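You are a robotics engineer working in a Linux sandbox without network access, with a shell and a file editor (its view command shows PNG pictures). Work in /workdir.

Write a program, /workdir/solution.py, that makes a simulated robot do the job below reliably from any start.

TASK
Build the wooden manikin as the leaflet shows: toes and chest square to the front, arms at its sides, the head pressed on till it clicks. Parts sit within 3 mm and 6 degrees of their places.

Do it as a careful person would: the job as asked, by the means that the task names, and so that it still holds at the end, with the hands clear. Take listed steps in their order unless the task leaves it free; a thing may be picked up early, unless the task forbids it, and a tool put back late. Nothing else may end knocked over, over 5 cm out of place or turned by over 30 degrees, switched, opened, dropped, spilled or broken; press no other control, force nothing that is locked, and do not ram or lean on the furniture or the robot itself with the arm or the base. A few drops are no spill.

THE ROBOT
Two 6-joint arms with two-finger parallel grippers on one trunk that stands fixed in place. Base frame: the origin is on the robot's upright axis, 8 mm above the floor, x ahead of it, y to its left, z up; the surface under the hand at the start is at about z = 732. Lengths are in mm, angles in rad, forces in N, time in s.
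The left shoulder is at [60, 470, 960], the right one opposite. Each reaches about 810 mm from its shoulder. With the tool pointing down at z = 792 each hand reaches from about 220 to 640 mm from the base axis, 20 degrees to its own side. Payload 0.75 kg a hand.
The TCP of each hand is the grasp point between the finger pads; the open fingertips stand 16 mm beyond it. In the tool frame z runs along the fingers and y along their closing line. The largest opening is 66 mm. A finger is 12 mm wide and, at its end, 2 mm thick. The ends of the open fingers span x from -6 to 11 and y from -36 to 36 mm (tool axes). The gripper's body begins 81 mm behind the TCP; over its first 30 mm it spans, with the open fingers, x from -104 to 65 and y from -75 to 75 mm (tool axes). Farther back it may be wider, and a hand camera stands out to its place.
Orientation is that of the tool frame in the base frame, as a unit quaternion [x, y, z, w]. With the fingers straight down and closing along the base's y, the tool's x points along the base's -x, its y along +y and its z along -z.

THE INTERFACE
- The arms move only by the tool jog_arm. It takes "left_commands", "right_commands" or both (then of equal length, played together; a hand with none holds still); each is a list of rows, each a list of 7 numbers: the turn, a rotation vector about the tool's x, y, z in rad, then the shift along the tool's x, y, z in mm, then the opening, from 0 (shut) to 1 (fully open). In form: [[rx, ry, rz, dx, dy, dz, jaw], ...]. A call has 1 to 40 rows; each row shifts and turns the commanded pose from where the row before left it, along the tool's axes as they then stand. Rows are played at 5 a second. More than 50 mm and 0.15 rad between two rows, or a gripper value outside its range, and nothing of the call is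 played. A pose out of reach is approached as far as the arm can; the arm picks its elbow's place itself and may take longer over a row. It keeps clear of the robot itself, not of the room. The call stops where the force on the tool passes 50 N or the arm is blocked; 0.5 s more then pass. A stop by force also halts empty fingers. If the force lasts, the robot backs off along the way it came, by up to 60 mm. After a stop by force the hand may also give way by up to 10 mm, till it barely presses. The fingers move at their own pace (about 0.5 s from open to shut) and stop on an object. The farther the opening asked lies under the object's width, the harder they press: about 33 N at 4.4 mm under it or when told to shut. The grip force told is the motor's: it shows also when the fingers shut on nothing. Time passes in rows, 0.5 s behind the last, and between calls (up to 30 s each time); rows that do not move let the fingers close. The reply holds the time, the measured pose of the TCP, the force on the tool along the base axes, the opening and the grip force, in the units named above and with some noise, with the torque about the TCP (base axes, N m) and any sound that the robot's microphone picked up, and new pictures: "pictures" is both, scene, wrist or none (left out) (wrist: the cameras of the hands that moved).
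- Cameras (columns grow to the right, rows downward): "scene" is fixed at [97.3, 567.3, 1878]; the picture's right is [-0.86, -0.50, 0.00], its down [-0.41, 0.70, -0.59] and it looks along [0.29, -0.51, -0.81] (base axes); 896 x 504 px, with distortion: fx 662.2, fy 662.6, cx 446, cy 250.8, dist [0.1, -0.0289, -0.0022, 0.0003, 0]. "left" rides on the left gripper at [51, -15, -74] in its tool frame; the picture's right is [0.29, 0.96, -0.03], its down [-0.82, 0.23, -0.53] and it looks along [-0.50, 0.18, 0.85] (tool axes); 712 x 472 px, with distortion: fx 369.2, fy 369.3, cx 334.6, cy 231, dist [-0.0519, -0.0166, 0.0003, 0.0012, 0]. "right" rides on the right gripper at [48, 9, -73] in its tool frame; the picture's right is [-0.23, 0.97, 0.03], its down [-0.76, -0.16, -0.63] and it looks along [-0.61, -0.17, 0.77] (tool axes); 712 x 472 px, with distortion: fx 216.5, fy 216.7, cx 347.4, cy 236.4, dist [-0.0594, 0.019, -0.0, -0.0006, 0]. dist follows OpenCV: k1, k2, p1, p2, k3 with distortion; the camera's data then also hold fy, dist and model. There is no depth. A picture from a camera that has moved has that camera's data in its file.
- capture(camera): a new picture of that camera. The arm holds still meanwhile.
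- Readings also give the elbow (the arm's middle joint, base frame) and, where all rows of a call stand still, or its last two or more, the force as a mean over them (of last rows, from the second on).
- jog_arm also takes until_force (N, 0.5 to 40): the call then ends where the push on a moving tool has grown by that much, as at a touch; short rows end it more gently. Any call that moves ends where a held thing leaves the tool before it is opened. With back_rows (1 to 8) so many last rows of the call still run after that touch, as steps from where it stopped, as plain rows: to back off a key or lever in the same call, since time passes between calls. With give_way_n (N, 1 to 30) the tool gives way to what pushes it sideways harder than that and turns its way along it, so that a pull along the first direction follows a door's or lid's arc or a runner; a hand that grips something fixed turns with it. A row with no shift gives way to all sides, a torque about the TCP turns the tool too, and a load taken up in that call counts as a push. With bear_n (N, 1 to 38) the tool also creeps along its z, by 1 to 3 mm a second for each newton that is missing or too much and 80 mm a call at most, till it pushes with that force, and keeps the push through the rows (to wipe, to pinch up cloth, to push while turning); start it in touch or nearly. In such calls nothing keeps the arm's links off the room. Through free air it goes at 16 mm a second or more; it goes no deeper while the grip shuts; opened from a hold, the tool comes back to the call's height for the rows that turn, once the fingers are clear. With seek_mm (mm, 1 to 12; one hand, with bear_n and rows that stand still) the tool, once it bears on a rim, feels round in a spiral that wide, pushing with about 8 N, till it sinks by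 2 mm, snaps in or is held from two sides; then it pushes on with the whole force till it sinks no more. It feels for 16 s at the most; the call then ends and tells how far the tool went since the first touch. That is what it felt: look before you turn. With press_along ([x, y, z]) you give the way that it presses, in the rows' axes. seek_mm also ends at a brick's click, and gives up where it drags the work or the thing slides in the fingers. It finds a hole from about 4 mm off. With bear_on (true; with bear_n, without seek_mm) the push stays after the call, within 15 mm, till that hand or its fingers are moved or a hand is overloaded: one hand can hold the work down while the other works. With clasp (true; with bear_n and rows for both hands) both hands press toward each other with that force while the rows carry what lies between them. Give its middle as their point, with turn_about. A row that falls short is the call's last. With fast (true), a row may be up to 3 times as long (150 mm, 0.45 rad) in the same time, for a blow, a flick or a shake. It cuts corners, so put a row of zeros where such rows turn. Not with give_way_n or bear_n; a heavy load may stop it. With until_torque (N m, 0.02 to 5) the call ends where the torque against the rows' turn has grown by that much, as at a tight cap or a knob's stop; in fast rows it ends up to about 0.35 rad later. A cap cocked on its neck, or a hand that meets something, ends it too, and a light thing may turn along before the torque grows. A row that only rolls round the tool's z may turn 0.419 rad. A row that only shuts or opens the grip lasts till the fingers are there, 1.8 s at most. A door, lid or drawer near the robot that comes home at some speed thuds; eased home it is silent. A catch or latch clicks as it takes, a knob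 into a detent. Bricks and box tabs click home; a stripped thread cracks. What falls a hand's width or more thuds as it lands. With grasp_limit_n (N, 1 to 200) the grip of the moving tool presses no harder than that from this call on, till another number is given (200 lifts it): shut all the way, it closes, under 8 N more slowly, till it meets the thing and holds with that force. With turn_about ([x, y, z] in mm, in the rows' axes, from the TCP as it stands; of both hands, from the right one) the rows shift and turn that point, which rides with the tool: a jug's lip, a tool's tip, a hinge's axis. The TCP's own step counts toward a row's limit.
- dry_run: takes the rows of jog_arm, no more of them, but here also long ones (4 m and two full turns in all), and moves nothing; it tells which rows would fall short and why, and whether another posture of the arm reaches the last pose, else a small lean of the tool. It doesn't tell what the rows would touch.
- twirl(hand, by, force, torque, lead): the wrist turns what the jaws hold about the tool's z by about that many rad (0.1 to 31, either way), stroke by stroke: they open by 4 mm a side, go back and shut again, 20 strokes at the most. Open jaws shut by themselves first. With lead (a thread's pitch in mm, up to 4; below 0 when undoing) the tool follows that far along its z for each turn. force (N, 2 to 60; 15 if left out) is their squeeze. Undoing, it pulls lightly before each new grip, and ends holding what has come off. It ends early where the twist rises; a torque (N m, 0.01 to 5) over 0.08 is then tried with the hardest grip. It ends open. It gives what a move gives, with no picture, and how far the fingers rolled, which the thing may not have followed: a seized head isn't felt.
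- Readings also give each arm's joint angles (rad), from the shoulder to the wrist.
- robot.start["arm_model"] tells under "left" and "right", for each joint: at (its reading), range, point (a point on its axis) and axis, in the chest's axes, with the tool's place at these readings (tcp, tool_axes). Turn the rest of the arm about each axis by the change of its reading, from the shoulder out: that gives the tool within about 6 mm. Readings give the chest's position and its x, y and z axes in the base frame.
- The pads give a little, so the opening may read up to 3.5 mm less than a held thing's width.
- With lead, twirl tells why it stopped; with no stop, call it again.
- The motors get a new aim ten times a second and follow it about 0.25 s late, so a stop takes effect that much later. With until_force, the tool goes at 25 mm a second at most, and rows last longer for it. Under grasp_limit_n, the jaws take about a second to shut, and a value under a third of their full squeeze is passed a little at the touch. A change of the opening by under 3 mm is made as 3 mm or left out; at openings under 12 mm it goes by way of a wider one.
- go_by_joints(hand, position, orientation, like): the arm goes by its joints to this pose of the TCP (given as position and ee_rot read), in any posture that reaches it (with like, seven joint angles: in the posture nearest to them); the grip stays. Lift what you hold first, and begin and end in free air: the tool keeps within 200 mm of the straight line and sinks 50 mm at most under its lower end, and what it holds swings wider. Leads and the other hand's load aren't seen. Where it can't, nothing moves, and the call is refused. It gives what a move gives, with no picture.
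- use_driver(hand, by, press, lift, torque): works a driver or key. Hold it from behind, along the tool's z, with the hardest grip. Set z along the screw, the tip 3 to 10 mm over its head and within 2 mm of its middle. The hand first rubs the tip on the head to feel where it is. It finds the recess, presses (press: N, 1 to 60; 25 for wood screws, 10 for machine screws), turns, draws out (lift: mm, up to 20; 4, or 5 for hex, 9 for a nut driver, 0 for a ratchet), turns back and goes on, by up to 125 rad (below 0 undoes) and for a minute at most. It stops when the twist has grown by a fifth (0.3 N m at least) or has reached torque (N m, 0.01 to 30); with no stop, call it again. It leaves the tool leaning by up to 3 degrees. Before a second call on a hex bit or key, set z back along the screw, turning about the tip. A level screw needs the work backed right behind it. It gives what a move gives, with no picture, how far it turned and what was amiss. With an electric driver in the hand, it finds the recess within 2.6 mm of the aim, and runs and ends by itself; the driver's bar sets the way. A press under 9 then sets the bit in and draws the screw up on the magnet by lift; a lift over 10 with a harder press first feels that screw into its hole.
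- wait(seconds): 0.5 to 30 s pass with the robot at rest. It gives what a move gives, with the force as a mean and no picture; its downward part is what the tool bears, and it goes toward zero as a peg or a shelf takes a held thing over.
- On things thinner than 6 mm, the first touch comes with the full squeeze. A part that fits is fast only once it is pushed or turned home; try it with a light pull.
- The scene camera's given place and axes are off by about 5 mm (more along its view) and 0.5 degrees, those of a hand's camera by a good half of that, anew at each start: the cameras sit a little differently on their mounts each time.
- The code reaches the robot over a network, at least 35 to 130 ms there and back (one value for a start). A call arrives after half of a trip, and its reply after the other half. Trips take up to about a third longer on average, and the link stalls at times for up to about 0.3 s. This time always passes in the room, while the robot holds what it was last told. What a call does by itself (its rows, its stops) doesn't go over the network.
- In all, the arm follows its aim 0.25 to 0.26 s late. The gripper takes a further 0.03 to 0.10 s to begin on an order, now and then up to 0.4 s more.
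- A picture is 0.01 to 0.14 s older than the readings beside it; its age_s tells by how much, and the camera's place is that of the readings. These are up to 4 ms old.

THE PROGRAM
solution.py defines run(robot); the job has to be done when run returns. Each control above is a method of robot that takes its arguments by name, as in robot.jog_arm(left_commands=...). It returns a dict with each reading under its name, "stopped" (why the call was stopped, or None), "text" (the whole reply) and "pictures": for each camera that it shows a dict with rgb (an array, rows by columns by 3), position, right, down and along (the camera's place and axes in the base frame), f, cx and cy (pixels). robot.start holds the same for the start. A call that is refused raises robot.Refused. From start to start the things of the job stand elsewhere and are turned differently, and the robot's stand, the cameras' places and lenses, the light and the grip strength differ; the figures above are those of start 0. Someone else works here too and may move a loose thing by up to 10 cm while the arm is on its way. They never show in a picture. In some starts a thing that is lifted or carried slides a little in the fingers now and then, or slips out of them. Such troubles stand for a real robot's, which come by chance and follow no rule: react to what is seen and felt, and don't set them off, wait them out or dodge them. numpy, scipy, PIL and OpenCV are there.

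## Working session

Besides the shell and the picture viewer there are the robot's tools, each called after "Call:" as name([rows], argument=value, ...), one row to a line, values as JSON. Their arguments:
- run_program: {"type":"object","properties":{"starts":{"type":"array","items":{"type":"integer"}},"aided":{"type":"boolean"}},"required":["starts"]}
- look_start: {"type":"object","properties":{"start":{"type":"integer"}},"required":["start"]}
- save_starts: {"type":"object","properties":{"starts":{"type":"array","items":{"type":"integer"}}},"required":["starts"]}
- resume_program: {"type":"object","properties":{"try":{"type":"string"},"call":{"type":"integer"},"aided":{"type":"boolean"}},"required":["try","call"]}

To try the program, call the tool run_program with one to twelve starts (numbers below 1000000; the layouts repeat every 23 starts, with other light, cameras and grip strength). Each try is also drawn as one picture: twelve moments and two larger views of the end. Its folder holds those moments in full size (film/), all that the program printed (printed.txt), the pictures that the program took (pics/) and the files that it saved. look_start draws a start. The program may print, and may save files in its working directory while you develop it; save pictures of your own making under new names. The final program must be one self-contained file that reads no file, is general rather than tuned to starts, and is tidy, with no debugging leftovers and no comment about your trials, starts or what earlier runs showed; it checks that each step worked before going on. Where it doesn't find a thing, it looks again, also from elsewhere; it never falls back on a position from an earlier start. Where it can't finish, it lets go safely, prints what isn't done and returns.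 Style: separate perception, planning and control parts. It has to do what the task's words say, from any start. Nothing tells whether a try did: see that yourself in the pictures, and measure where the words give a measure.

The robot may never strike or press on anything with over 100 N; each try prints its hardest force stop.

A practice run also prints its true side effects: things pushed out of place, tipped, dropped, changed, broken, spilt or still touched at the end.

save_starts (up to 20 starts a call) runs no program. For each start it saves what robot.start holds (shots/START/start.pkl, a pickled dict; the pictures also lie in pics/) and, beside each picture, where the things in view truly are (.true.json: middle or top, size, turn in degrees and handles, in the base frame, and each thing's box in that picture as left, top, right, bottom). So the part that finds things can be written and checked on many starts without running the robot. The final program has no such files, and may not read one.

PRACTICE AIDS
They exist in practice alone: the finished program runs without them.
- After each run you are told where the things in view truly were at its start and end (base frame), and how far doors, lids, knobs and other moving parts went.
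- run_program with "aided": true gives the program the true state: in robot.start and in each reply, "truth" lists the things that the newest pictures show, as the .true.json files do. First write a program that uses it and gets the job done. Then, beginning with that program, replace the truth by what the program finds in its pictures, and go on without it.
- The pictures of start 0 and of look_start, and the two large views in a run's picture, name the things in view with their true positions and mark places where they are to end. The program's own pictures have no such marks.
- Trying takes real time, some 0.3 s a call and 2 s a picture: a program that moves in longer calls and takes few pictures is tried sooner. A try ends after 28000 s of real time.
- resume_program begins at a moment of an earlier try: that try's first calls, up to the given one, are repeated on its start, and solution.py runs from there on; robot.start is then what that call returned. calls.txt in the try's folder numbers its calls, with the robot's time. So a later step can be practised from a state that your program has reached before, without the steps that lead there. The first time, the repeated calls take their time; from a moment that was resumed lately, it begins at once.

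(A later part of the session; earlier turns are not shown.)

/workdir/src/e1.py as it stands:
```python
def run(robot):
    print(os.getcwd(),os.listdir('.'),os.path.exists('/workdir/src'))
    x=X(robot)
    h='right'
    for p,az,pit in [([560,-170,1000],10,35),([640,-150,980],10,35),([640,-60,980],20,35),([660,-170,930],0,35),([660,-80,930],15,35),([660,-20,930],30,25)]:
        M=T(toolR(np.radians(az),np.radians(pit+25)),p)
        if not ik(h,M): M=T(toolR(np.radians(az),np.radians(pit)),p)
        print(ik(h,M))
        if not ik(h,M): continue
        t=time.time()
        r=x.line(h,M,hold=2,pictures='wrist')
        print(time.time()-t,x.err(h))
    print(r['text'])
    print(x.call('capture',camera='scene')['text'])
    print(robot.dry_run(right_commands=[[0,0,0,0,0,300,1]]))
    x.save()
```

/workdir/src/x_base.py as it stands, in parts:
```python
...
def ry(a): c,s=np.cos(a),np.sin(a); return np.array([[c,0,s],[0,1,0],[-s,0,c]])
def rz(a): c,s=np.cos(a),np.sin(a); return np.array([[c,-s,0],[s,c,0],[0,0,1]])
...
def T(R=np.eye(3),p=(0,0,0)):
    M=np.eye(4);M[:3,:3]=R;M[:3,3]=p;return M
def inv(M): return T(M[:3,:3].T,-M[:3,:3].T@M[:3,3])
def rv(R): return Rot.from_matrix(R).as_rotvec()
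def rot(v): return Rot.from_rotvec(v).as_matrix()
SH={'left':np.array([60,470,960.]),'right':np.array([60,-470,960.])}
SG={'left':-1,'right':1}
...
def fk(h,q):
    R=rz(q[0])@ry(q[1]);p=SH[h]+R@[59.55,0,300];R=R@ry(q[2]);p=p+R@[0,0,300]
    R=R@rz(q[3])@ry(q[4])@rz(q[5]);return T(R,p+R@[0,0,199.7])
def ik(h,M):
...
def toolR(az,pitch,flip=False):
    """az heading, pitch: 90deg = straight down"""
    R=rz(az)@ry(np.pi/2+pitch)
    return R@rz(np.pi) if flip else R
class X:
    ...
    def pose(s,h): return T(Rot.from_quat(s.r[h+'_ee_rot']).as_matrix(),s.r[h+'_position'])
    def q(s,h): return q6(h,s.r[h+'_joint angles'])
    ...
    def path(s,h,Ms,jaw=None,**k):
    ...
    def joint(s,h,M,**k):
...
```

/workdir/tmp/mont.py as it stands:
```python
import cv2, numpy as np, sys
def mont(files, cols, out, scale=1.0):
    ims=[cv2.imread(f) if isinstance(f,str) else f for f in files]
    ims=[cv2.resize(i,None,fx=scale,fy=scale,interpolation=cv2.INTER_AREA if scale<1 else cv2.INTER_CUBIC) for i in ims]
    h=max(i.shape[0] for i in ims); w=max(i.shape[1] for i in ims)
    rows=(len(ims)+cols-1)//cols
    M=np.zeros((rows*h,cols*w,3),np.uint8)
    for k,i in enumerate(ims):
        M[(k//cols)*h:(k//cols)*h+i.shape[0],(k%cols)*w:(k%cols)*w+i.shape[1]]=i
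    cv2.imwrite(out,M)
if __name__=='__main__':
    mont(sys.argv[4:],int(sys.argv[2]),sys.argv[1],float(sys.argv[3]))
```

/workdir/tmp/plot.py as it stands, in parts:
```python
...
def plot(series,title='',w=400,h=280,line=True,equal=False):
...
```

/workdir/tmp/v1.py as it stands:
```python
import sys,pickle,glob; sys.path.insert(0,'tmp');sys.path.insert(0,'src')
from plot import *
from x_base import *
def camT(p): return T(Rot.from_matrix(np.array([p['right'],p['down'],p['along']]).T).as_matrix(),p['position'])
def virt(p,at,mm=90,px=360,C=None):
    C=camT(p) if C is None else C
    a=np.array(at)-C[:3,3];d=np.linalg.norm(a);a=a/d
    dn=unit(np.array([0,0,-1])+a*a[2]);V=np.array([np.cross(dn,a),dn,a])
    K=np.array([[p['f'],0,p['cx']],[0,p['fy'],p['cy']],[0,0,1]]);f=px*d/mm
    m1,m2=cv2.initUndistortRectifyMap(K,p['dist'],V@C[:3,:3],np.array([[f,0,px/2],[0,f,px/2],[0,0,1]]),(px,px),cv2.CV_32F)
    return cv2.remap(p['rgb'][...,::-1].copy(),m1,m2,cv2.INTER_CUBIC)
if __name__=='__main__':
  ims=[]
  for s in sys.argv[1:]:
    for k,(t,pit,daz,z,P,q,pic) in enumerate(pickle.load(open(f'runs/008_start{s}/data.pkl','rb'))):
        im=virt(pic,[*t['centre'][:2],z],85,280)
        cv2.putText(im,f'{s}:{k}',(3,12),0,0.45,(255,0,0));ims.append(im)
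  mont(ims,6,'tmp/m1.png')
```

View /workdir/tmp/m1.png

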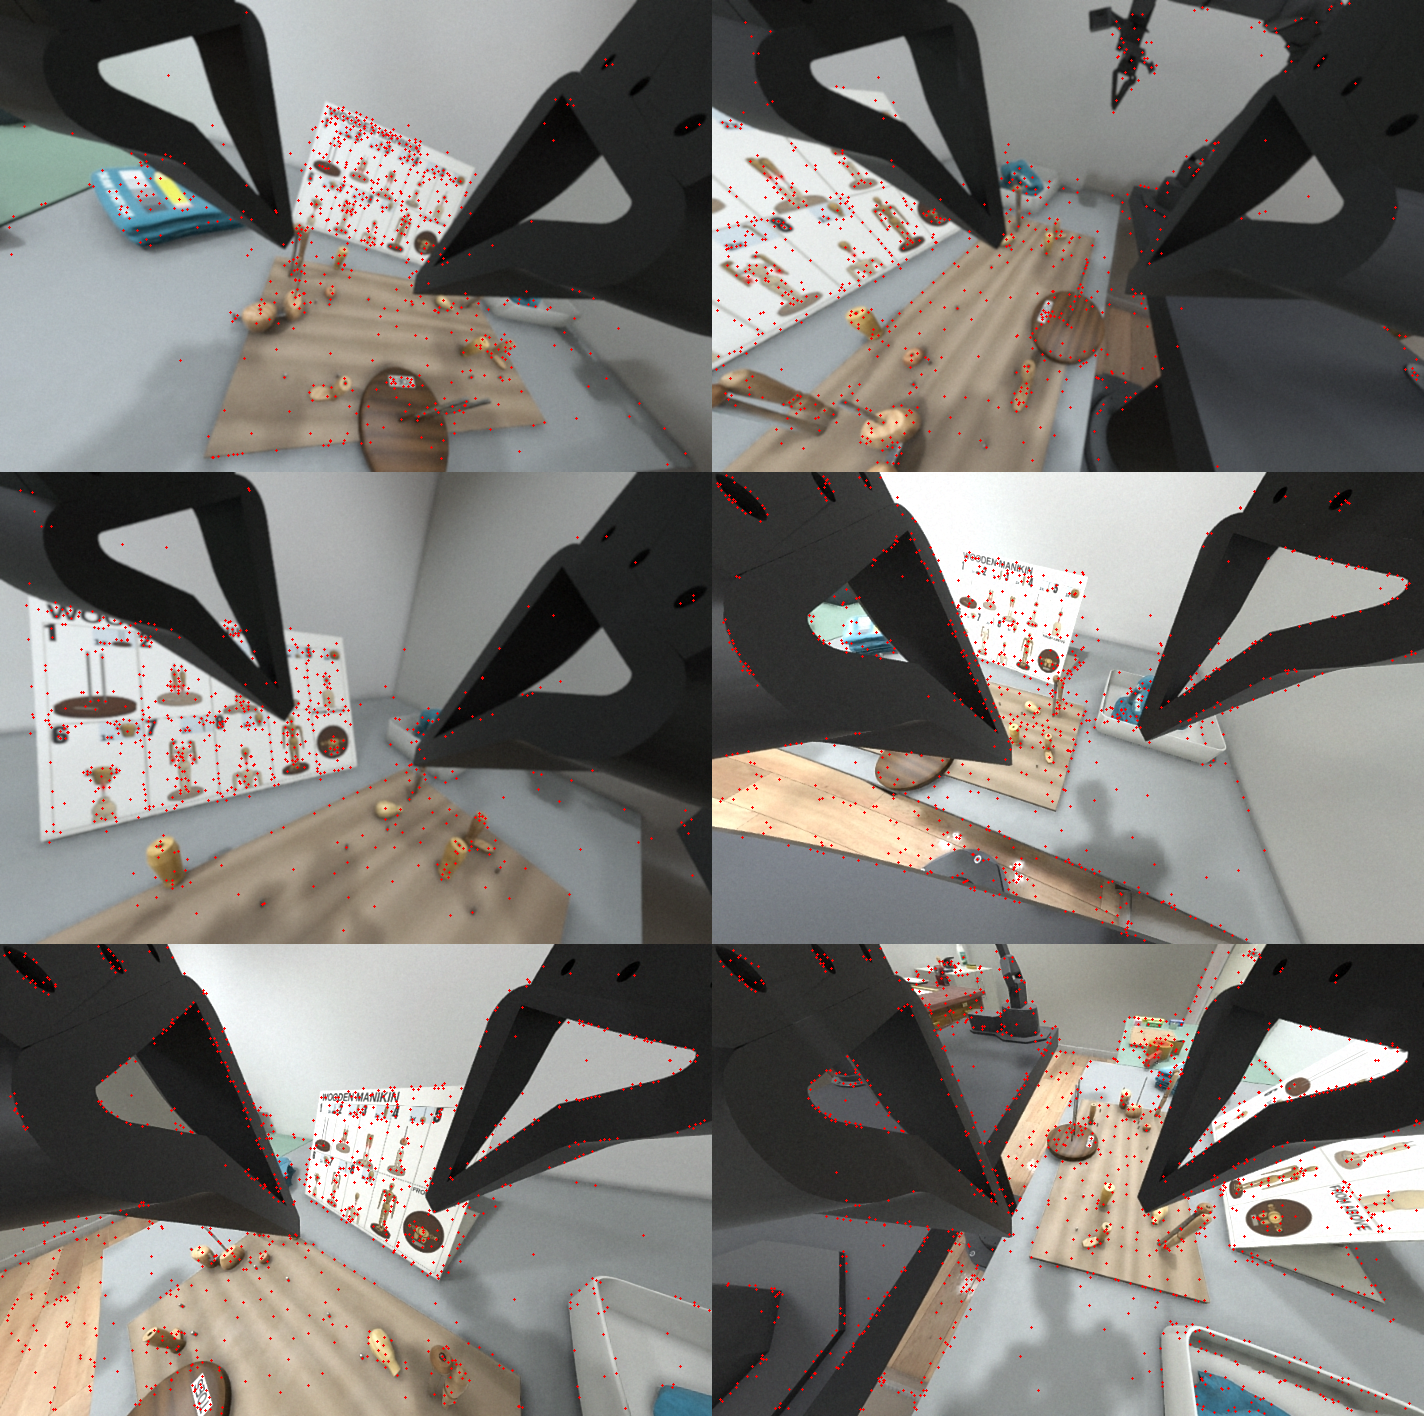

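```bash
cd /workdir && cat > tmp/ba.py <<'E'
import sys,pickle; sys.path.insert(0,'/workdir/tmp');sys.path.insert(0,'/workdir/src')
from x_base import *
from v1 import camT
import scipy.sparse as sp
from scipy.sparse.csgraph import connected_components
def Kof(p): return np.array([[p['f'],0,p['cx']],[0,p['fy'],p['cy']],[0,0,1]])
def feats(D):
    sift=cv2.SIFT_create(1200,contrastThreshold=0.025,enable_precise_upscale=True)
    masks={}
    for h in set(d[0] for d in D):
        G=np.array([d[3]['rgb'].max(2) for d in D if d[0]==h])
        masks[h]=cv2.erode((np.percentile(G,80,axis=0)>90).astype(np.uint8),np.ones((11,11)))
    F=[]
    for d in D:
        p=d[3];k,de=sift.detectAndCompute(cv2.cvtColor(p['rgb'],cv2.COLOR_RGB2GRAY),masks[d[0]])
        de=np.sqrt(de/de.sum(1,keepdims=True))
        uv=np.array([a.pt for a in k]);n=cv2.undistortPointsIter(uv[:,None],Kof(p),p['dist'],None,None,(3,30,1e-9))[:,0]
        F.append((n,de,uv,np.array([a.size for a in k])))
    return F
def tracks(D,F):
    off=np.cumsum([0]+[len(f[0]) for f in F]);E=[]
    Cs=[camT(d[3]) for d in D]
    for i in range(len(D)):
        for j in range(i):
            S=F[i][1]@F[j][1].T
            b=S.argmax(1);a=np.arange(len(b));s1=S[a,b].copy();mut=S.argmax(0)[b]==a
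            S[a,b]=0;s2=S.max(1)
            ok=mut&((1-s1)<0.6*(1-s2));a,b=a[ok],b[ok]
            if len(a)<25: continue
            ra=np.c_[F[i][0][a],np.ones(len(a))]@Cs[i][:3,:3].T;rb=np.c_[F[j][0][b],np.ones(len(a))]@Cs[j][:3,:3].T
            Em,m=cv2.findEssentialMat(F[i][0][a],F[j][0][b],np.eye(3),cv2.USAC_FAST,0.999,0.8/230)
            if m is None: continue
            m=m.ravel()>0
            if m.sum()<20: continue
            E.append(np.c_[a[m]+off[i],b[m]+off[j]])
    E=np.concatenate(E);N=off[-1]
    _,lab=connected_components(sp.coo_matrix((np.ones(len(E)),(E[:,0],E[:,1])),(N,N)),directed=False)
    view=np.repeat(np.arange(len(D)),np.diff(off));xy=np.concatenate([f[0] for f in F]);sz=np.concatenate([f[3] for f in F])
    cnt=np.bincount(lab);keep=cnt[lab]>=3
    _,pt=np.unique(lab[keep],return_inverse=True)
    return view[keep],pt,xy[keep],sz[keep]
def skew(v):
    S=np.zeros(v.shape[:-1]+(3,3));S[...,0,1]=-v[...,2];S[...,0,2]=v[...,1];S[...,1,0]=v[...,2];S[...,1,2]=-v[...,0];S[...,2,0]=-v[...,1];S[...,2,1]=v[...,0];return S
def ba(D,view,pt,xy,sz):
    C0=np.array([camT(d[3]) for d in D]);C=C0.copy();f=np.array([d[3]['f'] for d in D])[view]
    n=pt.max()+1;V=len(D)
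    ray=np.einsum('nij,nj->ni',C[view,:3,:3],np.c_[xy,np.ones(len(xy))]);ray/=np.linalg.norm(ray,axis=1,keepdims=True)
    P=np.eye(3)-ray[:,:,None]*ray[:,None,:]*(1-1e-3)
    A=np.zeros((n,3,3));b=np.zeros((n,3));np.add.at(A,pt,P);np.add.at(b,pt,np.einsum('nij,nj->ni',P,C[view,:3,3]+500*ray))
    X=np.linalg.solve(A,b[...,None])[...,0]
    for it,c in enumerate([20,10,10,5,5,3,3,2,2,1,1,1,1,.7,.7,.7,.7,.7,.7]):
        Rt=C[view,:3,:3].transpose(0,2,1);d=X[pt]-C[view,:3,3];Y=np.einsum('nij,nj->ni',Rt,d);z=np.maximum(Y[:,2],20)
        r=(Y[:,:2]/z[:,None]-xy)*f[:,None]
        Jp=np.zeros((len(r),2,3));Jp[:,0,0]=Jp[:,1,1]=1;Jp[:,:,2]=-Y[:,:2]/z[:,None];Jp=Jp@Rt*(f/z)[:,None,None]
        Jc=np.concatenate([Jp@skew(d),-Jp],2)
        e=np.linalg.norm(r,axis=1);w=1/(1+(e/c)**2)**(2 if c<2 else 1)/0.4**2*(Y[:,2]>20)
        Hp=np.zeros((n,3,3));gp=np.zeros((n,3));np.add.at(Hp,pt,np.einsum('n,nki,nkj->nij',w,Jp,Jp));np.add.at(gp,pt,np.einsum('n,nki,nk->ni',w,Jp,r))
        Hp+=np.eye(3)*1e-4
        Hc=np.zeros((V,6,6));gc=np.zeros((V,6));np.add.at(Hc,view,np.einsum('n,nki,nkj->nij',w,Jc,Jc));np.add.at(gc,view,np.einsum('n,nki,nk->ni',w,Jc,r))
        W=np.einsum('n,nki,nkj->nij',w,Jc,Jp)
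        Wm=sp.coo_matrix((W.ravel(),(np.broadcast_to((view[:,None]*6+np.arange(6))[:,:,None],W.shape).ravel(),np.broadcast_to((pt[:,None]*3+np.arange(3))[:,None,:],W.shape).ravel())),(V*6,n*3)).tocsr()
        Hi=sp.bsr_matrix((np.linalg.inv(Hp),np.arange(n),np.arange(n+1))).tocsr()
        S0=sp.bsr_matrix((Hc,np.arange(V),np.arange(V+1))).toarray()-(Wm@Hi@Wm.T).toarray()
        g=gc.ravel()-Wm@(Hi@gp.ravel())
        pw=np.tile(1/np.array([.05]*3+[8.]*3)**2,V)
        dv=np.concatenate([np.r_[rv(C[i,:3,:3]@C0[i,:3,:3].T),C[i,:3,3]-C0[i,:3,3]] for i in range(V)])
        dx=-np.linalg.solve(S0+np.diag(pw),g+pw*dv)
        X+=-(Hi@(gp.ravel()+Wm.T@dx)).reshape(-1,3)
        for i in range(V): C[i,:3,:3]=rot(dx[6*i:6*i+3])@C[i,:3,:3];C[i,:3,3]+=dx[6*i+3:6*i+6]
    print('obs',len(e),'pts',n,'median',np.median(e),'inl',np.mean(e<1),'per view min',np.sort(np.bincount(view,e<1))[:5])
    return C,X,S0,e
if __name__=='__main__':
  for s in sys.argv[1:]:
    D=pickle.load(open(f'/workdir/runs/009_start{s}/data.pkl','rb'))
    t=time.time();F=feats(D);print(time.time()-t);tr=tracks(D,F);print(time.time()-t)
    C,X,S0,e=ba(D,*tr);print(time.time()-t)
    pickle.dump((C,X,S0,e,tr),open(f'/workdir/tmp/ba{s}.pkl','wb'))
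E
python3 tmp/ba.py 1 12 17
```

```text
5.881689548492432
18.66579294204712
obs 29140 pts 2726 median 0.49238960623301486 inl 0.6137268359643102 per view min [29. 53. 54. 79. 87.]
21.379817962646484
5.068732261657715
21.589582681655884
obs 22962 pts 2329 median 0.4064456597719194 inl 0.6804720843132132 per view min [ 80.  87.  90.  91. 101.]
23.730968236923218
4.429416656494141
17.368760108947754
obs 26418 pts 2313 median 0.5010987951393922 inl 0.6025815731698084 per view min [ 55.  90. 100. 102. 102.]
19.398136615753174
```

```bash
cd /workdir && cat > tmp/kfit.py <<'E'
from ba import *
from scipy.optimize import least_squares
from plot import *
def frames(h,q):
    R0=rz(q[0]);R1=R0@ry(q[1]);e=SH[h]+R1@[59.55,0,300];R2=R1@ry(q[2]);w=e+R2@[0,0,300];R3=R2@rz(q[3]);R4=R3@ry(q[4]);R5=R4@rz(q[5])
    return np.array([[0,0,1],R0[:,1],R0[:,1],R2[:,2],R3[:,1],R4[:,2]]),np.array([SH[h],SH[h],e,w,w,w]),R5
def grav(h,q):
    A,P,R=frames(h,q)
    ms=[(1,0.79,P[1]+(P[2]-P[1])*0.68),(2,0.32+0.41,P[2]+(P[3]-P[2])*0.62),(3,0.115+0.42+0.18,P[3]+R[:,2]*105)]
    tau=np.zeros(6)
    for k,m,c in ms:
        for j in range(6 if k==3 else k+1): tau[j]+=A[j]@np.cross(c-P[j],[0,0,-9.81*m])/1000
    return tau
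if __name__=='__main__':
  ims=[]
  for s in sys.argv[1:]:
    D=pickle.load(open(f'/workdir/runs/009_start{s}/data.pkl','rb'));C,X,S0,e,tr=pickle.load(open(f'/workdir/tmp/ba{s}.pkl','rb'))
    idx=[i for i,d in enumerate(D) if d[0]!='scene']
    mount={}
    for h in SH:
        Ms=np.array([inv(d[1])@camT(d[3]) for d in D if d[0]==h]);mount[h]=T(Rot.from_matrix(Ms[:,:3,:3]).mean().as_matrix(),Ms[:,:3,3].mean(0))
    Q={i:min(ik(D[i][0],camT(D[i][3])@inv(mount[D[i][0]])),key=lambda q:abs(q-D[i][2]).sum()) for i in idx}
    G={i:grav(D[i][0],Q[i]) for i in idx}
    L={i:np.linalg.cholesky(np.linalg.inv(np.linalg.inv(S0[6*i:6*i+6,6*i:6*i+6])+np.diag([1e-3]*3+[.3]*3)**2)).T for i in idx}
    def gauge(p,M): return T(rot(p[:3])@M[:3,:3],(1+p[6])*rot(p[:3])@(M[:3,3]-[400,0,1000])+p[3:6]+[400,0,1000])
    def par(p,h): return p[7:23] if h=='left' else p[23:39]
    def res(p,raw=False):
        out=[]
        for i in idx:
            h=D[i][0];a=par(p,h)
            M=fk(h,Q[i]+a[:6]+np.r_[0,a[6:10],0]*G[i])@mount[h]@T(rot(a[10:13]),a[13:16]);Ci=gauge(p,C[i])
            d=np.r_[rv(Ci[:3,:3]@M[:3,:3].T),Ci[:3,3]-M[:3,3]]
            out.append(d if raw else L[i]@d)
        if raw: return np.array(out)
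        return np.r_[np.concatenate(out),p[7:]/np.tile([.05]*6+[.05]*4+[.005]*3+[3]*3,2)]
    o=least_squares(res,np.zeros(39),loss='soft_l1',x_scale='jac');p=o.x
    r=res(p,True);print(s,'rms mrad',r[:,:3].std(0)*1000,'mm',r[:,3:].std(0),'chi',np.sqrt(np.mean(o.fun**2)),'gauge',p[:3]*1000,p[3:7])
    for h in SH:
        a=par(p,h);print(h,a[:6]*1000,a[6:10]*1000,a[10:13]*1000,a[13:])
        ii=[i for i in idx if D[i][0]==h]
        dq=np.array([min(ik(h,gauge(p,C[i])@inv(mount[h]@T(rot(a[10:13]),a[13:16])))or[Q[i]],key=lambda q:abs(q-Q[i]).sum())-Q[i] for i in ii])*1000
        for j in range(6):
            g=np.array([G[i][j] if j not in(0,5) else Q[i][j] for i in ii]);sg=np.array([(Q[i]-D[i][4])[j] for i in ii]);sg=sg>np.median(sg)
            ims.append(plot([(g[sg],dq[sg,j]),(g[~sg],dq[~sg,j])],f'{s} {h} {j}',w=280,h=190,line=False))
  mont(ims,6,'/workdir/tmp/m1.png')
E
cd tmp && python3 kfit.py 1 12 17
```

```text
1 rms mrad [0.64 0.78 0.51] mm [0.32 0.3  0.43] chi 0.6149594641864983 gauge [ 2.08  6.35 -2.17] [-0.69  3.14  1.24 -0.01]
left [ 10.68   1.3    3.79 -23.53   7.32 -11.38] [ 0.02 -1.09 -0.39 -0.41] [-3.78  2.2   1.8 ] [ 0.67  2.11 -1.84]
right [ 3.93  4.24 -3.33 -4.17 -5.58 39.86] [ 0.07 -0.11 -1.15 -0.91] [-5.44 -0.33 -0.29] [2.24 1.49 0.43]
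12 rms mrad [0.58 1.38 0.69] mm [0.53 0.33 0.6 ] chi 0.7562540945003018 gauge [-7.74 -2.76 16.59] [ 2.23 -3.95 -0.01 -0.01]
left [ -5.86  10.14 -16.89  -6.51 -16.41 -63.72] [-0.14  2.73 -0.65 -4.2 ] [1.65 1.37 0.17] [0.2  5.53 2.47]
right [  9.44   9.32  -7.32 -52.44   6.41 -35.78] [ 0.03  0.87 -0.64 -2.68] [-0.92  1.35  0.18] [3.2  3.07 3.65]
17 rms mrad [0.69 1.13 0.7 ] mm [0.41 0.3  0.51] chi 0.7473151259639625 gauge [ -1.86 -15.49 -17.3 ] [ 2.95 -2.17  1.65 -0.02]
left [-0.83  8.92 -1.59 -5.63 -0.56 84.41] [-0.15 -2.23 -1.04  0.41] [-0.07  1.06  1.95] [-3.57  2.84  2.41]
right [ 20.61   5.86  -4.92 -69.72  -0.35  44.92] [-0.09  0.47  2.2   0.33] [-3.12  1.58  1.14] [3.17 1.82 2.86]
```

View /workdir/tmp/m1.png

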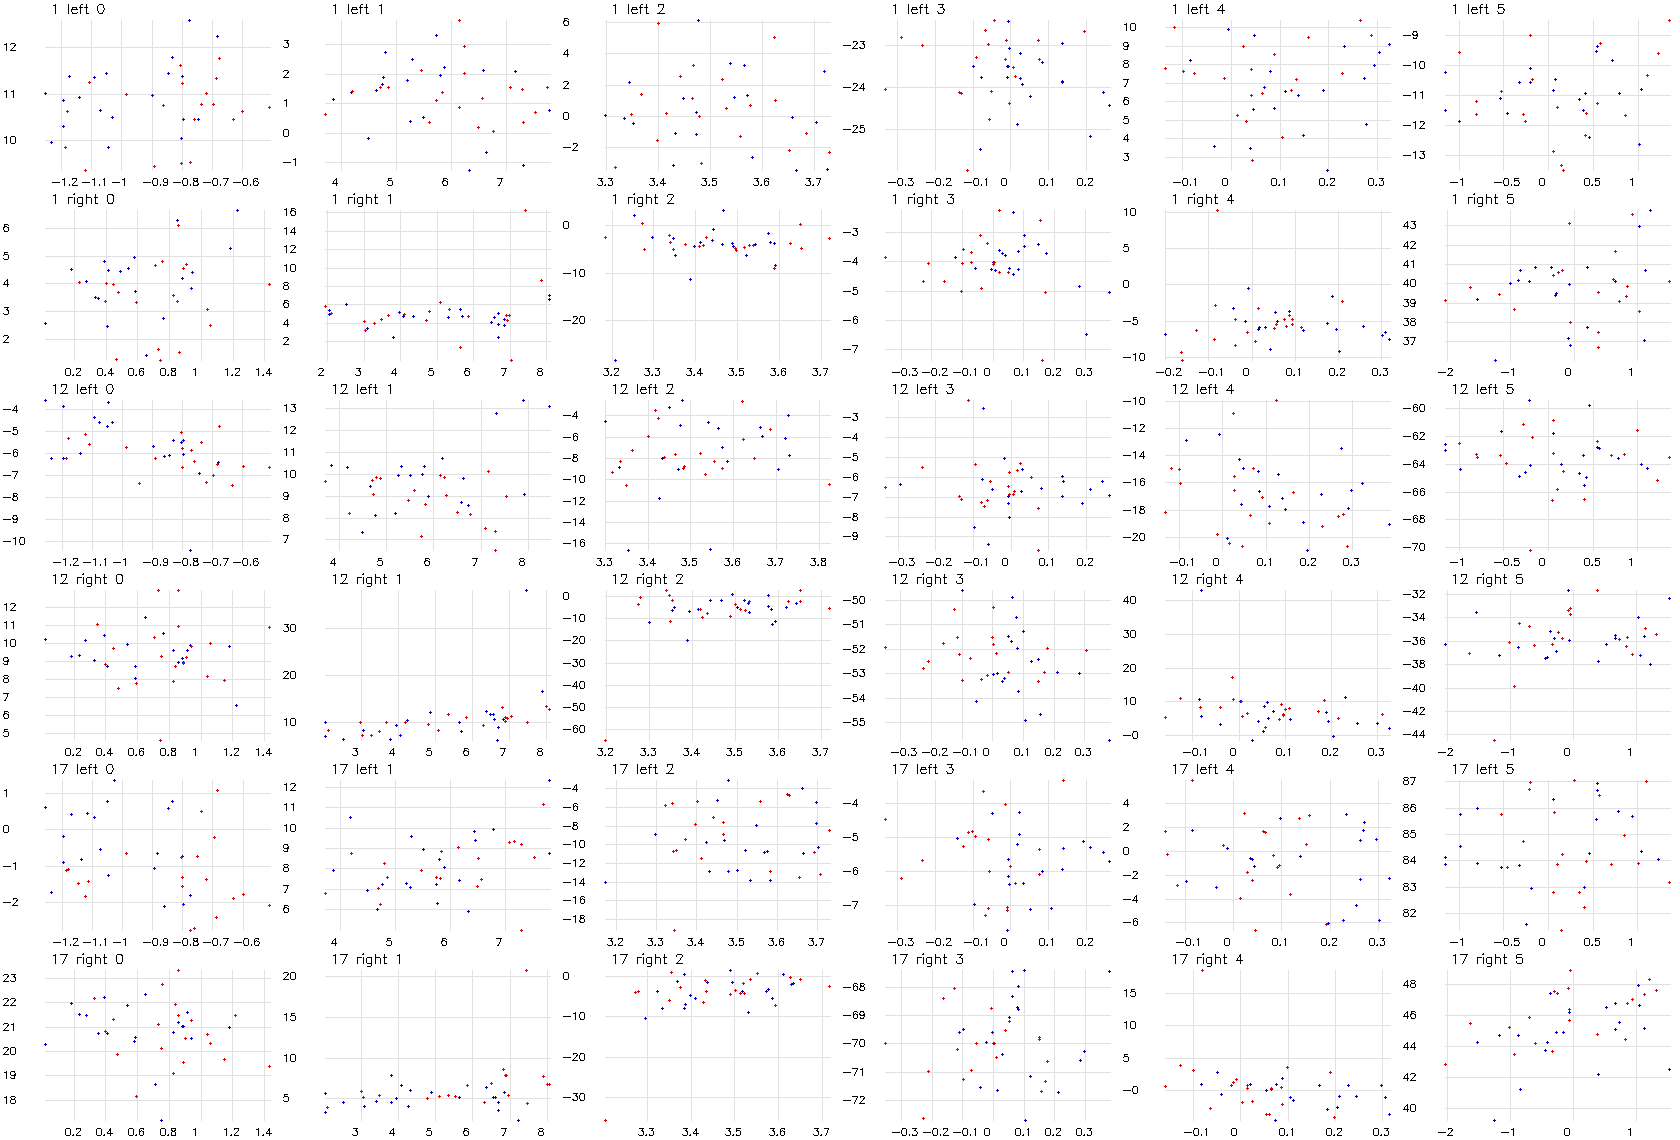

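```bash
cd /workdir
cat > src/e6.py <<'E'
def run(robot):
    x=X(robot)
    rng=np.random.default_rng(1)
    data=[]
    def rec(tag,h,r): data.append((tag,h,x.cmd[h].copy(),x.q(h),x.pose(h),np.array(r[h+'_elbow']),r[h+'_ft_force'],r[h+'_wrist_torque'],r['time_s']))
    for h in SH: x.joint(h,T(toolR(0,1.4),[330,SH[h][1],1080]))
    for h in SH:
        for r0,z0,pit in[(420,1000,85),(600,1000,55),(650,1050,50)]:
            az=SG[h]*0.75
            M=T(toolR(az+.2,np.radians(pit)),[60+r0*np.cos(az),SH[h][1]+r0*np.sin(az),z0])
            r=x.joint(h,M);rec('go',h,r)
            r=x.path(h,[M]);rec('zero',h,r)
            q0=ik(h,M)[0]
            for k in range(24):
                q=q0+(-1)**k*rng.uniform(0.04,0.06,6)*[1,1,-1,1,1,1]
                a=ik(h,x.cmd[h])[0]
                n=[3,3,8,8,20,20][k%6]
                r=x.path(h,[fk(h,a+(q-a)*(i+1)/n) for i in range(n)]);rec(f'n{n}',h,r)
                if k>=18: r=x.path(h,[x.cmd[h]]);rec('zero',h,r)
        x.joint(h,T(toolR(0,1.4),[330,SH[h][1],1080]))
    pickle.dump(data,open('data.pkl','wb'))
E
cat src/x_base.py src/e6.py > solution.py
```

```text
(no output)
```

Call:
run_program(starts=[8,10])

```text
start 8: the program ran to its end; ended at 448 s after 196 calls; force stops 0; side effects: none; picture: runs/010_start8/film.png
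truly, at the start (base frame, mm): manikin plinth middle [321.0, -92.0, 827.0], turned 113.0 degrees; manikin shin middle [459.0, 12.0, 781.0], turned 140.0 degrees; manikin thigh middle [424.0, 117.0, 782.0], turned 155.0 degrees; manikin shin middle [491.0, -83.0, 781.0], turned 93.0 degrees; manikin thigh middle [475.0, -279.0, 782.0], turned -125.0 degrees; hip block middle [350.0, 120.0, 807.0], turned 7.0 degrees; waist ball middle [272.0, 57.0, 761.0], turned -59.0 degrees; chest block middle [398.0, 201.0, 777.0], turned 83.0 degrees; manikin arm middle [463.0, 173.0, 821.0], turned -89.0 degrees; manikin arm middle [447.0, -227.0, 821.0], turned -89.0 degrees; manikin head middle [429.0, -177.0, 764.0], turned 120.0 degrees; manikin board middle [374.0, -41.0, 812.0], turned -89.0 degrees; folded teal t-shirt middle [596.0, 392.0, 793.0]
truly, at the end (base frame, mm): manikin plinth middle [321.0, -92.0, 827.0], turned 113.0 degrees; manikin shin middle [459.0, 12.0, 781.0], turned 140.0 degrees; manikin thigh middle [424.0, 117.0, 782.0], turned 155.0 degrees; manikin shin middle [491.0, -83.0, 781.0], turned 93.0 degrees; manikin thigh middle [475.0, -279.0, 782.0], turned -125.0 degrees; hip block middle [350.0, 120.0, 807.0], turned 7.0 degrees; waist ball middle [272.0, 57.0, 761.0], turned -59.0 degrees; chest block middle [398.0, 201.0, 777.0], turned 83.0 degrees; manikin arm middle [463.0, 173.0, 821.0], turned -89.0 degrees; manikin arm middle [447.0, -227.0, 821.0], turned -89.0 degrees; manikin head middle [429.0, -177.0, 764.0], turned 120.0 degrees; teal t-shirt middle [496.0, -486.0, 779.0], its own corners (two of the hem, then the upper outer ends) [[436.0, -484.0, 748.0], [490.0, -483.0, 748.0], [524.0, -589.0, 748.0], [452.0, -405.0, 748.0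]], the middle of its top edge [580.0, -501.0, 750.0], 19% lying open; shirt basket middle [493.0, -497.0, 771.0], turned -94.0 degrees; folded teal t-shirt middle [596.0, 392.0, 793.0]; folded teal t-shirt middle [598.0, 386.0, 773.0]; red tape gun middle [515.0, 672.0, 772.0], turned 14.0 degrees

start 10: the program ran to its end; ended at 428 s after 196 calls; force stops 0; side effects: none; picture: runs/010_start10/film.png
truly, at the start (base frame, mm): manikin plinth middle [448.0, -96.0, 834.0], turned 94.0 degrees; manikin shin middle [636.0, -43.0, 788.0], turned -71.0 degrees; manikin thigh middle [556.0, -214.0, 789.0], turned 131.0 degrees; manikin shin middle [418.0, -225.0, 787.0], turned -10.0 degrees; manikin thigh middle [679.0, -306.0, 778.0], turned 49.0 degrees; hip block middle [494.0, 82.0, 814.0], turned -140.0 degrees; waist ball middle [377.0, -309.0, 756.0], turned 150.0 degrees; chest block middle [531.0, -261.0, 783.0], turned 168.0 degrees; manikin arm middle [635.0, 109.0, 827.0], turned -91.0 degrees; manikin arm middle [604.0, -293.0, 827.0], turned -91.0 degrees; manikin head middle [599.0, -251.0, 770.0], turned -160.0 degrees; manikin board middle [537.0, -104.0, 818.0], turned -92.0 degrees
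truly, at the end (base frame, mm): manikin plinth middle [448.0, -96.0, 834.0], turned 94.0 degrees; manikin shin middle [636.0, -43.0, 788.0], turned -71.0 degrees; manikin thigh middle [556.0, -214.0, 789.0], turned 131.0 degrees; manikin shin middle [418.0, -225.0, 787.0], turned -10.0 degrees; manikin thigh middle [679.0, -306.0, 778.0], turned 49.0 degrees; hip block middle [494.0, 82.0, 814.0], turned -140.0 degrees; waist ball middle [377.0, -309.0, 756.0], turned 150.0 degrees; chest block middle [531.0, -261.0, 783.0], turned 168.0 degrees; manikin arm middle [635.0, 109.0, 827.0], turned -91.0 degrees; manikin arm middle [604.0, -293.0, 827.0], turned -91.0 degrees; manikin head middle [599.0, -251.0, 770.0], turned -160.0 degrees
```

```bash
cd /workdir && python3 - <<'E'
import sys,pickle; sys.path.insert(0,'tmp');sys.path.insert(0,'src')
from plot import *
from x_base import *
ims=[]
for s in(8,10):
  D=pickle.load(open(f'runs/010_start{s}/data.pkl','rb'))
  n=np.arange(len(D))
  Q=np.array([ik(d[1],d[4])[0]-ik(d[1],d[2])[0] for d in D])*1000
  ims.append(plot([(n,Q[:,j]) for j in(0,1,2)],'q012',w=1500,h=260))
  ims.append(plot([(n,Q[:,j]) for j in(3,4,5)],'q345',w=1500,h=260))
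mont(ims,1,'tmp/m1.png')
E
```

```text
(no output)
```

View /workdir/tmp/m1.png

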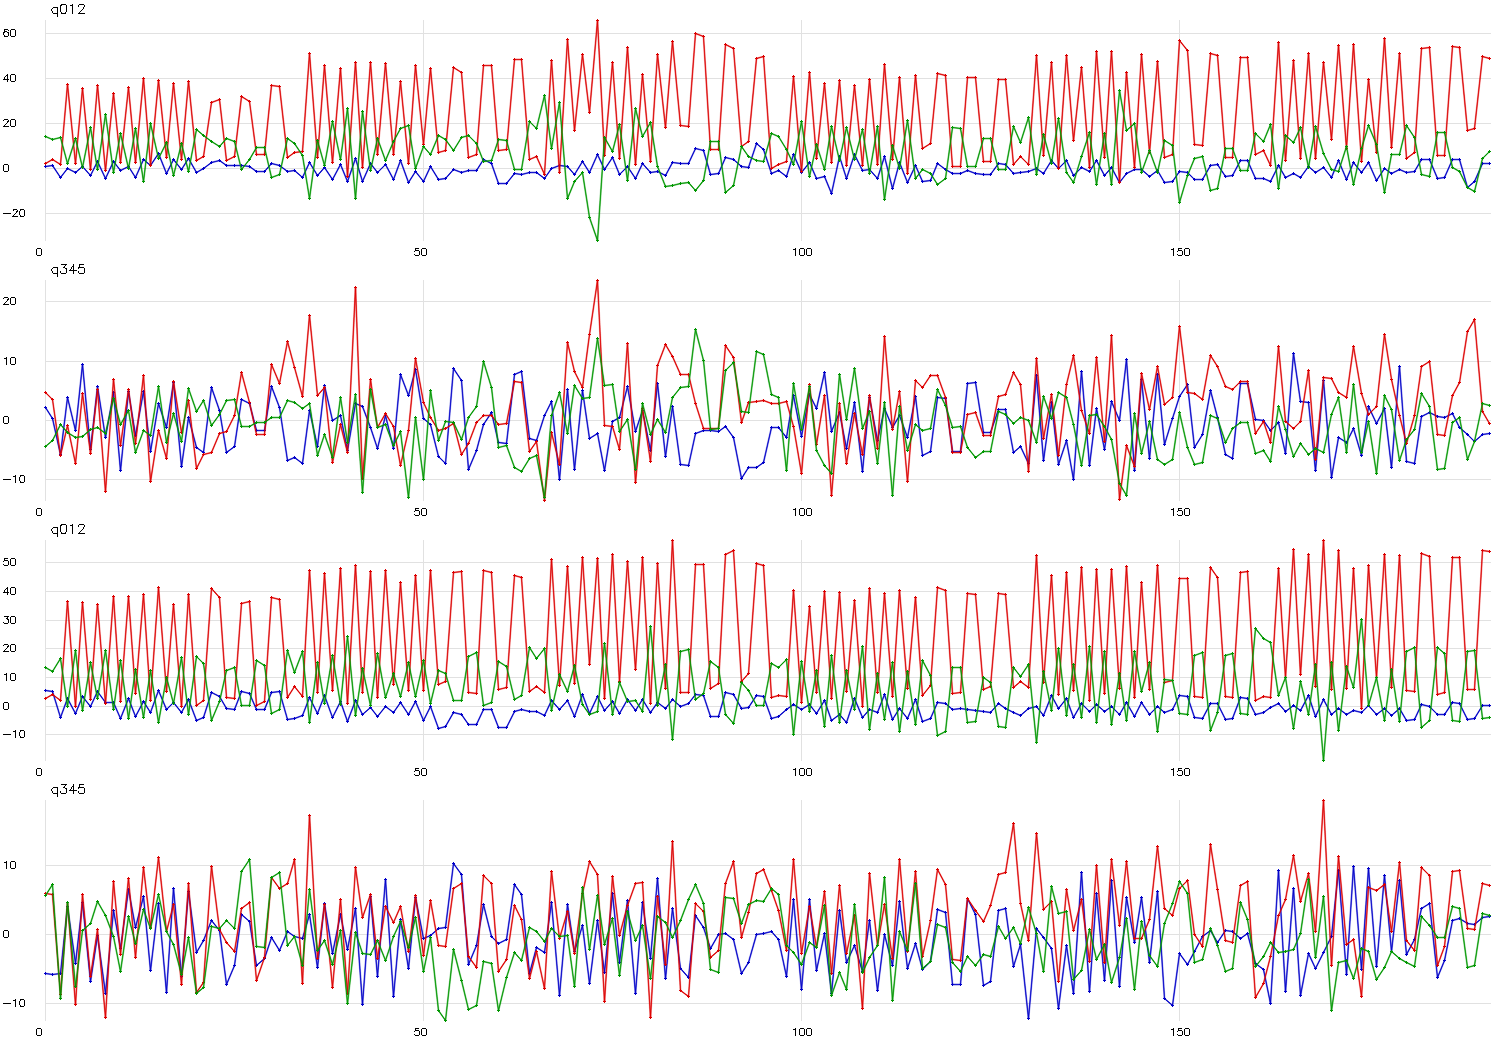

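```bash
cd /workdir && python3 - <<'E'
import sys,pickle; sys.path.insert(0,'tmp');sys.path.insert(0,'src')
from x_base import *
from kfit import grav
A=[]
for s in(8,10):
  D=pickle.load(open(f'runs/010_start{s}/data.pkl','rb'))
  for a,d in zip(D,D[1:]):
    if d[0][0]=='n':
        q=ik(d[1],d[4])[0];A.append((q,q-ik(d[1],d[2])[0],q-ik(a[1],a[4])[0],s))
for s in(1,12,17):
  D=pickle.load(open(f'runs/009_start{s}/data.pkl','rb'))[1:]
  for a,d in zip(D,D[1:]):
    if a[0]==d[0]: A.append((d[2],d[2]-d[4],d[2]-a[2],s))
q,e,dq,S=map(np.array,zip(*A));e=e*1000
G=np.array([grav('right',x) for x in q])
rw=np.array([np.hypot(*(fk('right',x)[:2,3]-130*fk('right',x)[:2,2]-SH['right'][:2])) for x in q])
for j in range(6):
  for sg in(1,-1):
    m=sg*dq[:,j]>0.015
    if j==1:
        for nm,X in(('tau',G[:,1]),('r',rw)):
            c=np.polyfit(X[m],e[m,j],1);r=e[m,j]-np.polyval(c,X[m]);print(j,sg,nm,c*[100,1],r.std(),[round(r[S[m]==s].mean(),1) for s in(8,10,1,12,17)])
    else: print(j,sg,[round(np.median(e[m&(S==s),j]),1) for s in(8,10,1,12,17)],e[m,j].std(), np.polyfit(G[m,j],e[m,j],1) if j in(2,3,4) else '')
print(np.linalg.lstsq(np.c_[np.sin(q[:,1]+.196),np.sin(q[:,1]+q[:,2])],G[:,1],rcond=None)[0])
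E
```

```text
0 1 [np.float64(-3.1), np.float64(-2.8), np.float64(-2.9), np.float64(-2.6), np.float64(-3.2)] 1.8454510742550665 
0 -1 [np.float64(2.4), np.float64(1.5), np.float64(1.8), np.float64(2.2), np.float64(2.5)] 1.9514321209450547 
1 1 tau [140.09  -4.86] 3.3519727613432924 [np.float64(-0.5), np.float64(-0.6), np.float64(0.4), np.float64(0.7), np.float64(1.0)]
1 1 r [ 2.49 -7.28] 3.365986600830902 [np.float64(-0.5), np.float64(-0.6), np.float64(0.4), np.float64(0.6), np.float64(1.1)]
1 -1 tau [508.37   9.54] 3.0652335935971955 [np.float64(0.4), np.float64(0.3), np.float64(-0.2), np.float64(-0.7), np.float64(-1.0)]
1 -1 r [9.05 0.36] 3.1107303667823816 [np.float64(0.4), np.float64(0.3), np.float64(-0.1), np.float64(-0.7), np.float64(-1.1)]
2 1 [np.float64(-0.5), np.float64(-2.8), np.float64(-0.6), np.float64(-0.3), np.float64(-1.0)] 5.4500611841262865 [ 0.01 -1.44]
2 -1 [np.float64(14.6), np.float64(15.4), np.float64(12.6), np.float64(13.8), np.float64(12.5)] 6.339386540011979 [ 1.03 10.01]
3 1 [np.float64(-4.7), np.float64(-5.1), np.float64(-3.1), np.float64(-1.8), np.float64(-1.1)] 3.3703617033531517 [14.05 -2.48]
3 -1 [np.float64(3.7), np.float64(4.3), np.float64(4.3), np.float64(2.4), np.float64(4.0)] 3.393651282901081 [8.14 3.47]
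4 1 [np.float64(-2.4), np.float64(-2.8), np.float64(-2.1), np.float64(-3.1), np.float64(-2.7)] 4.728334598198242 [ 6.62 -3.52]
4 -1 [np.float64(5.5), np.float64(7.3), np.float64(4.0), np.float64(4.9), np.float64(6.0)] 4.351251487534332 [5.84 4.8 ]
5 1 [np.float64(-2.5), np.float64(-2.9), np.float64(-3.4), np.float64(-2.2), np.float64(-4.8)] 3.6307228467485593 
5 -1 [np.float64(1.0), np.float64(1.2), np.float64(3.3), np.float64(2.9), np.float64(4.0)] 4.217814851750004 
[6.39 3.42]
```

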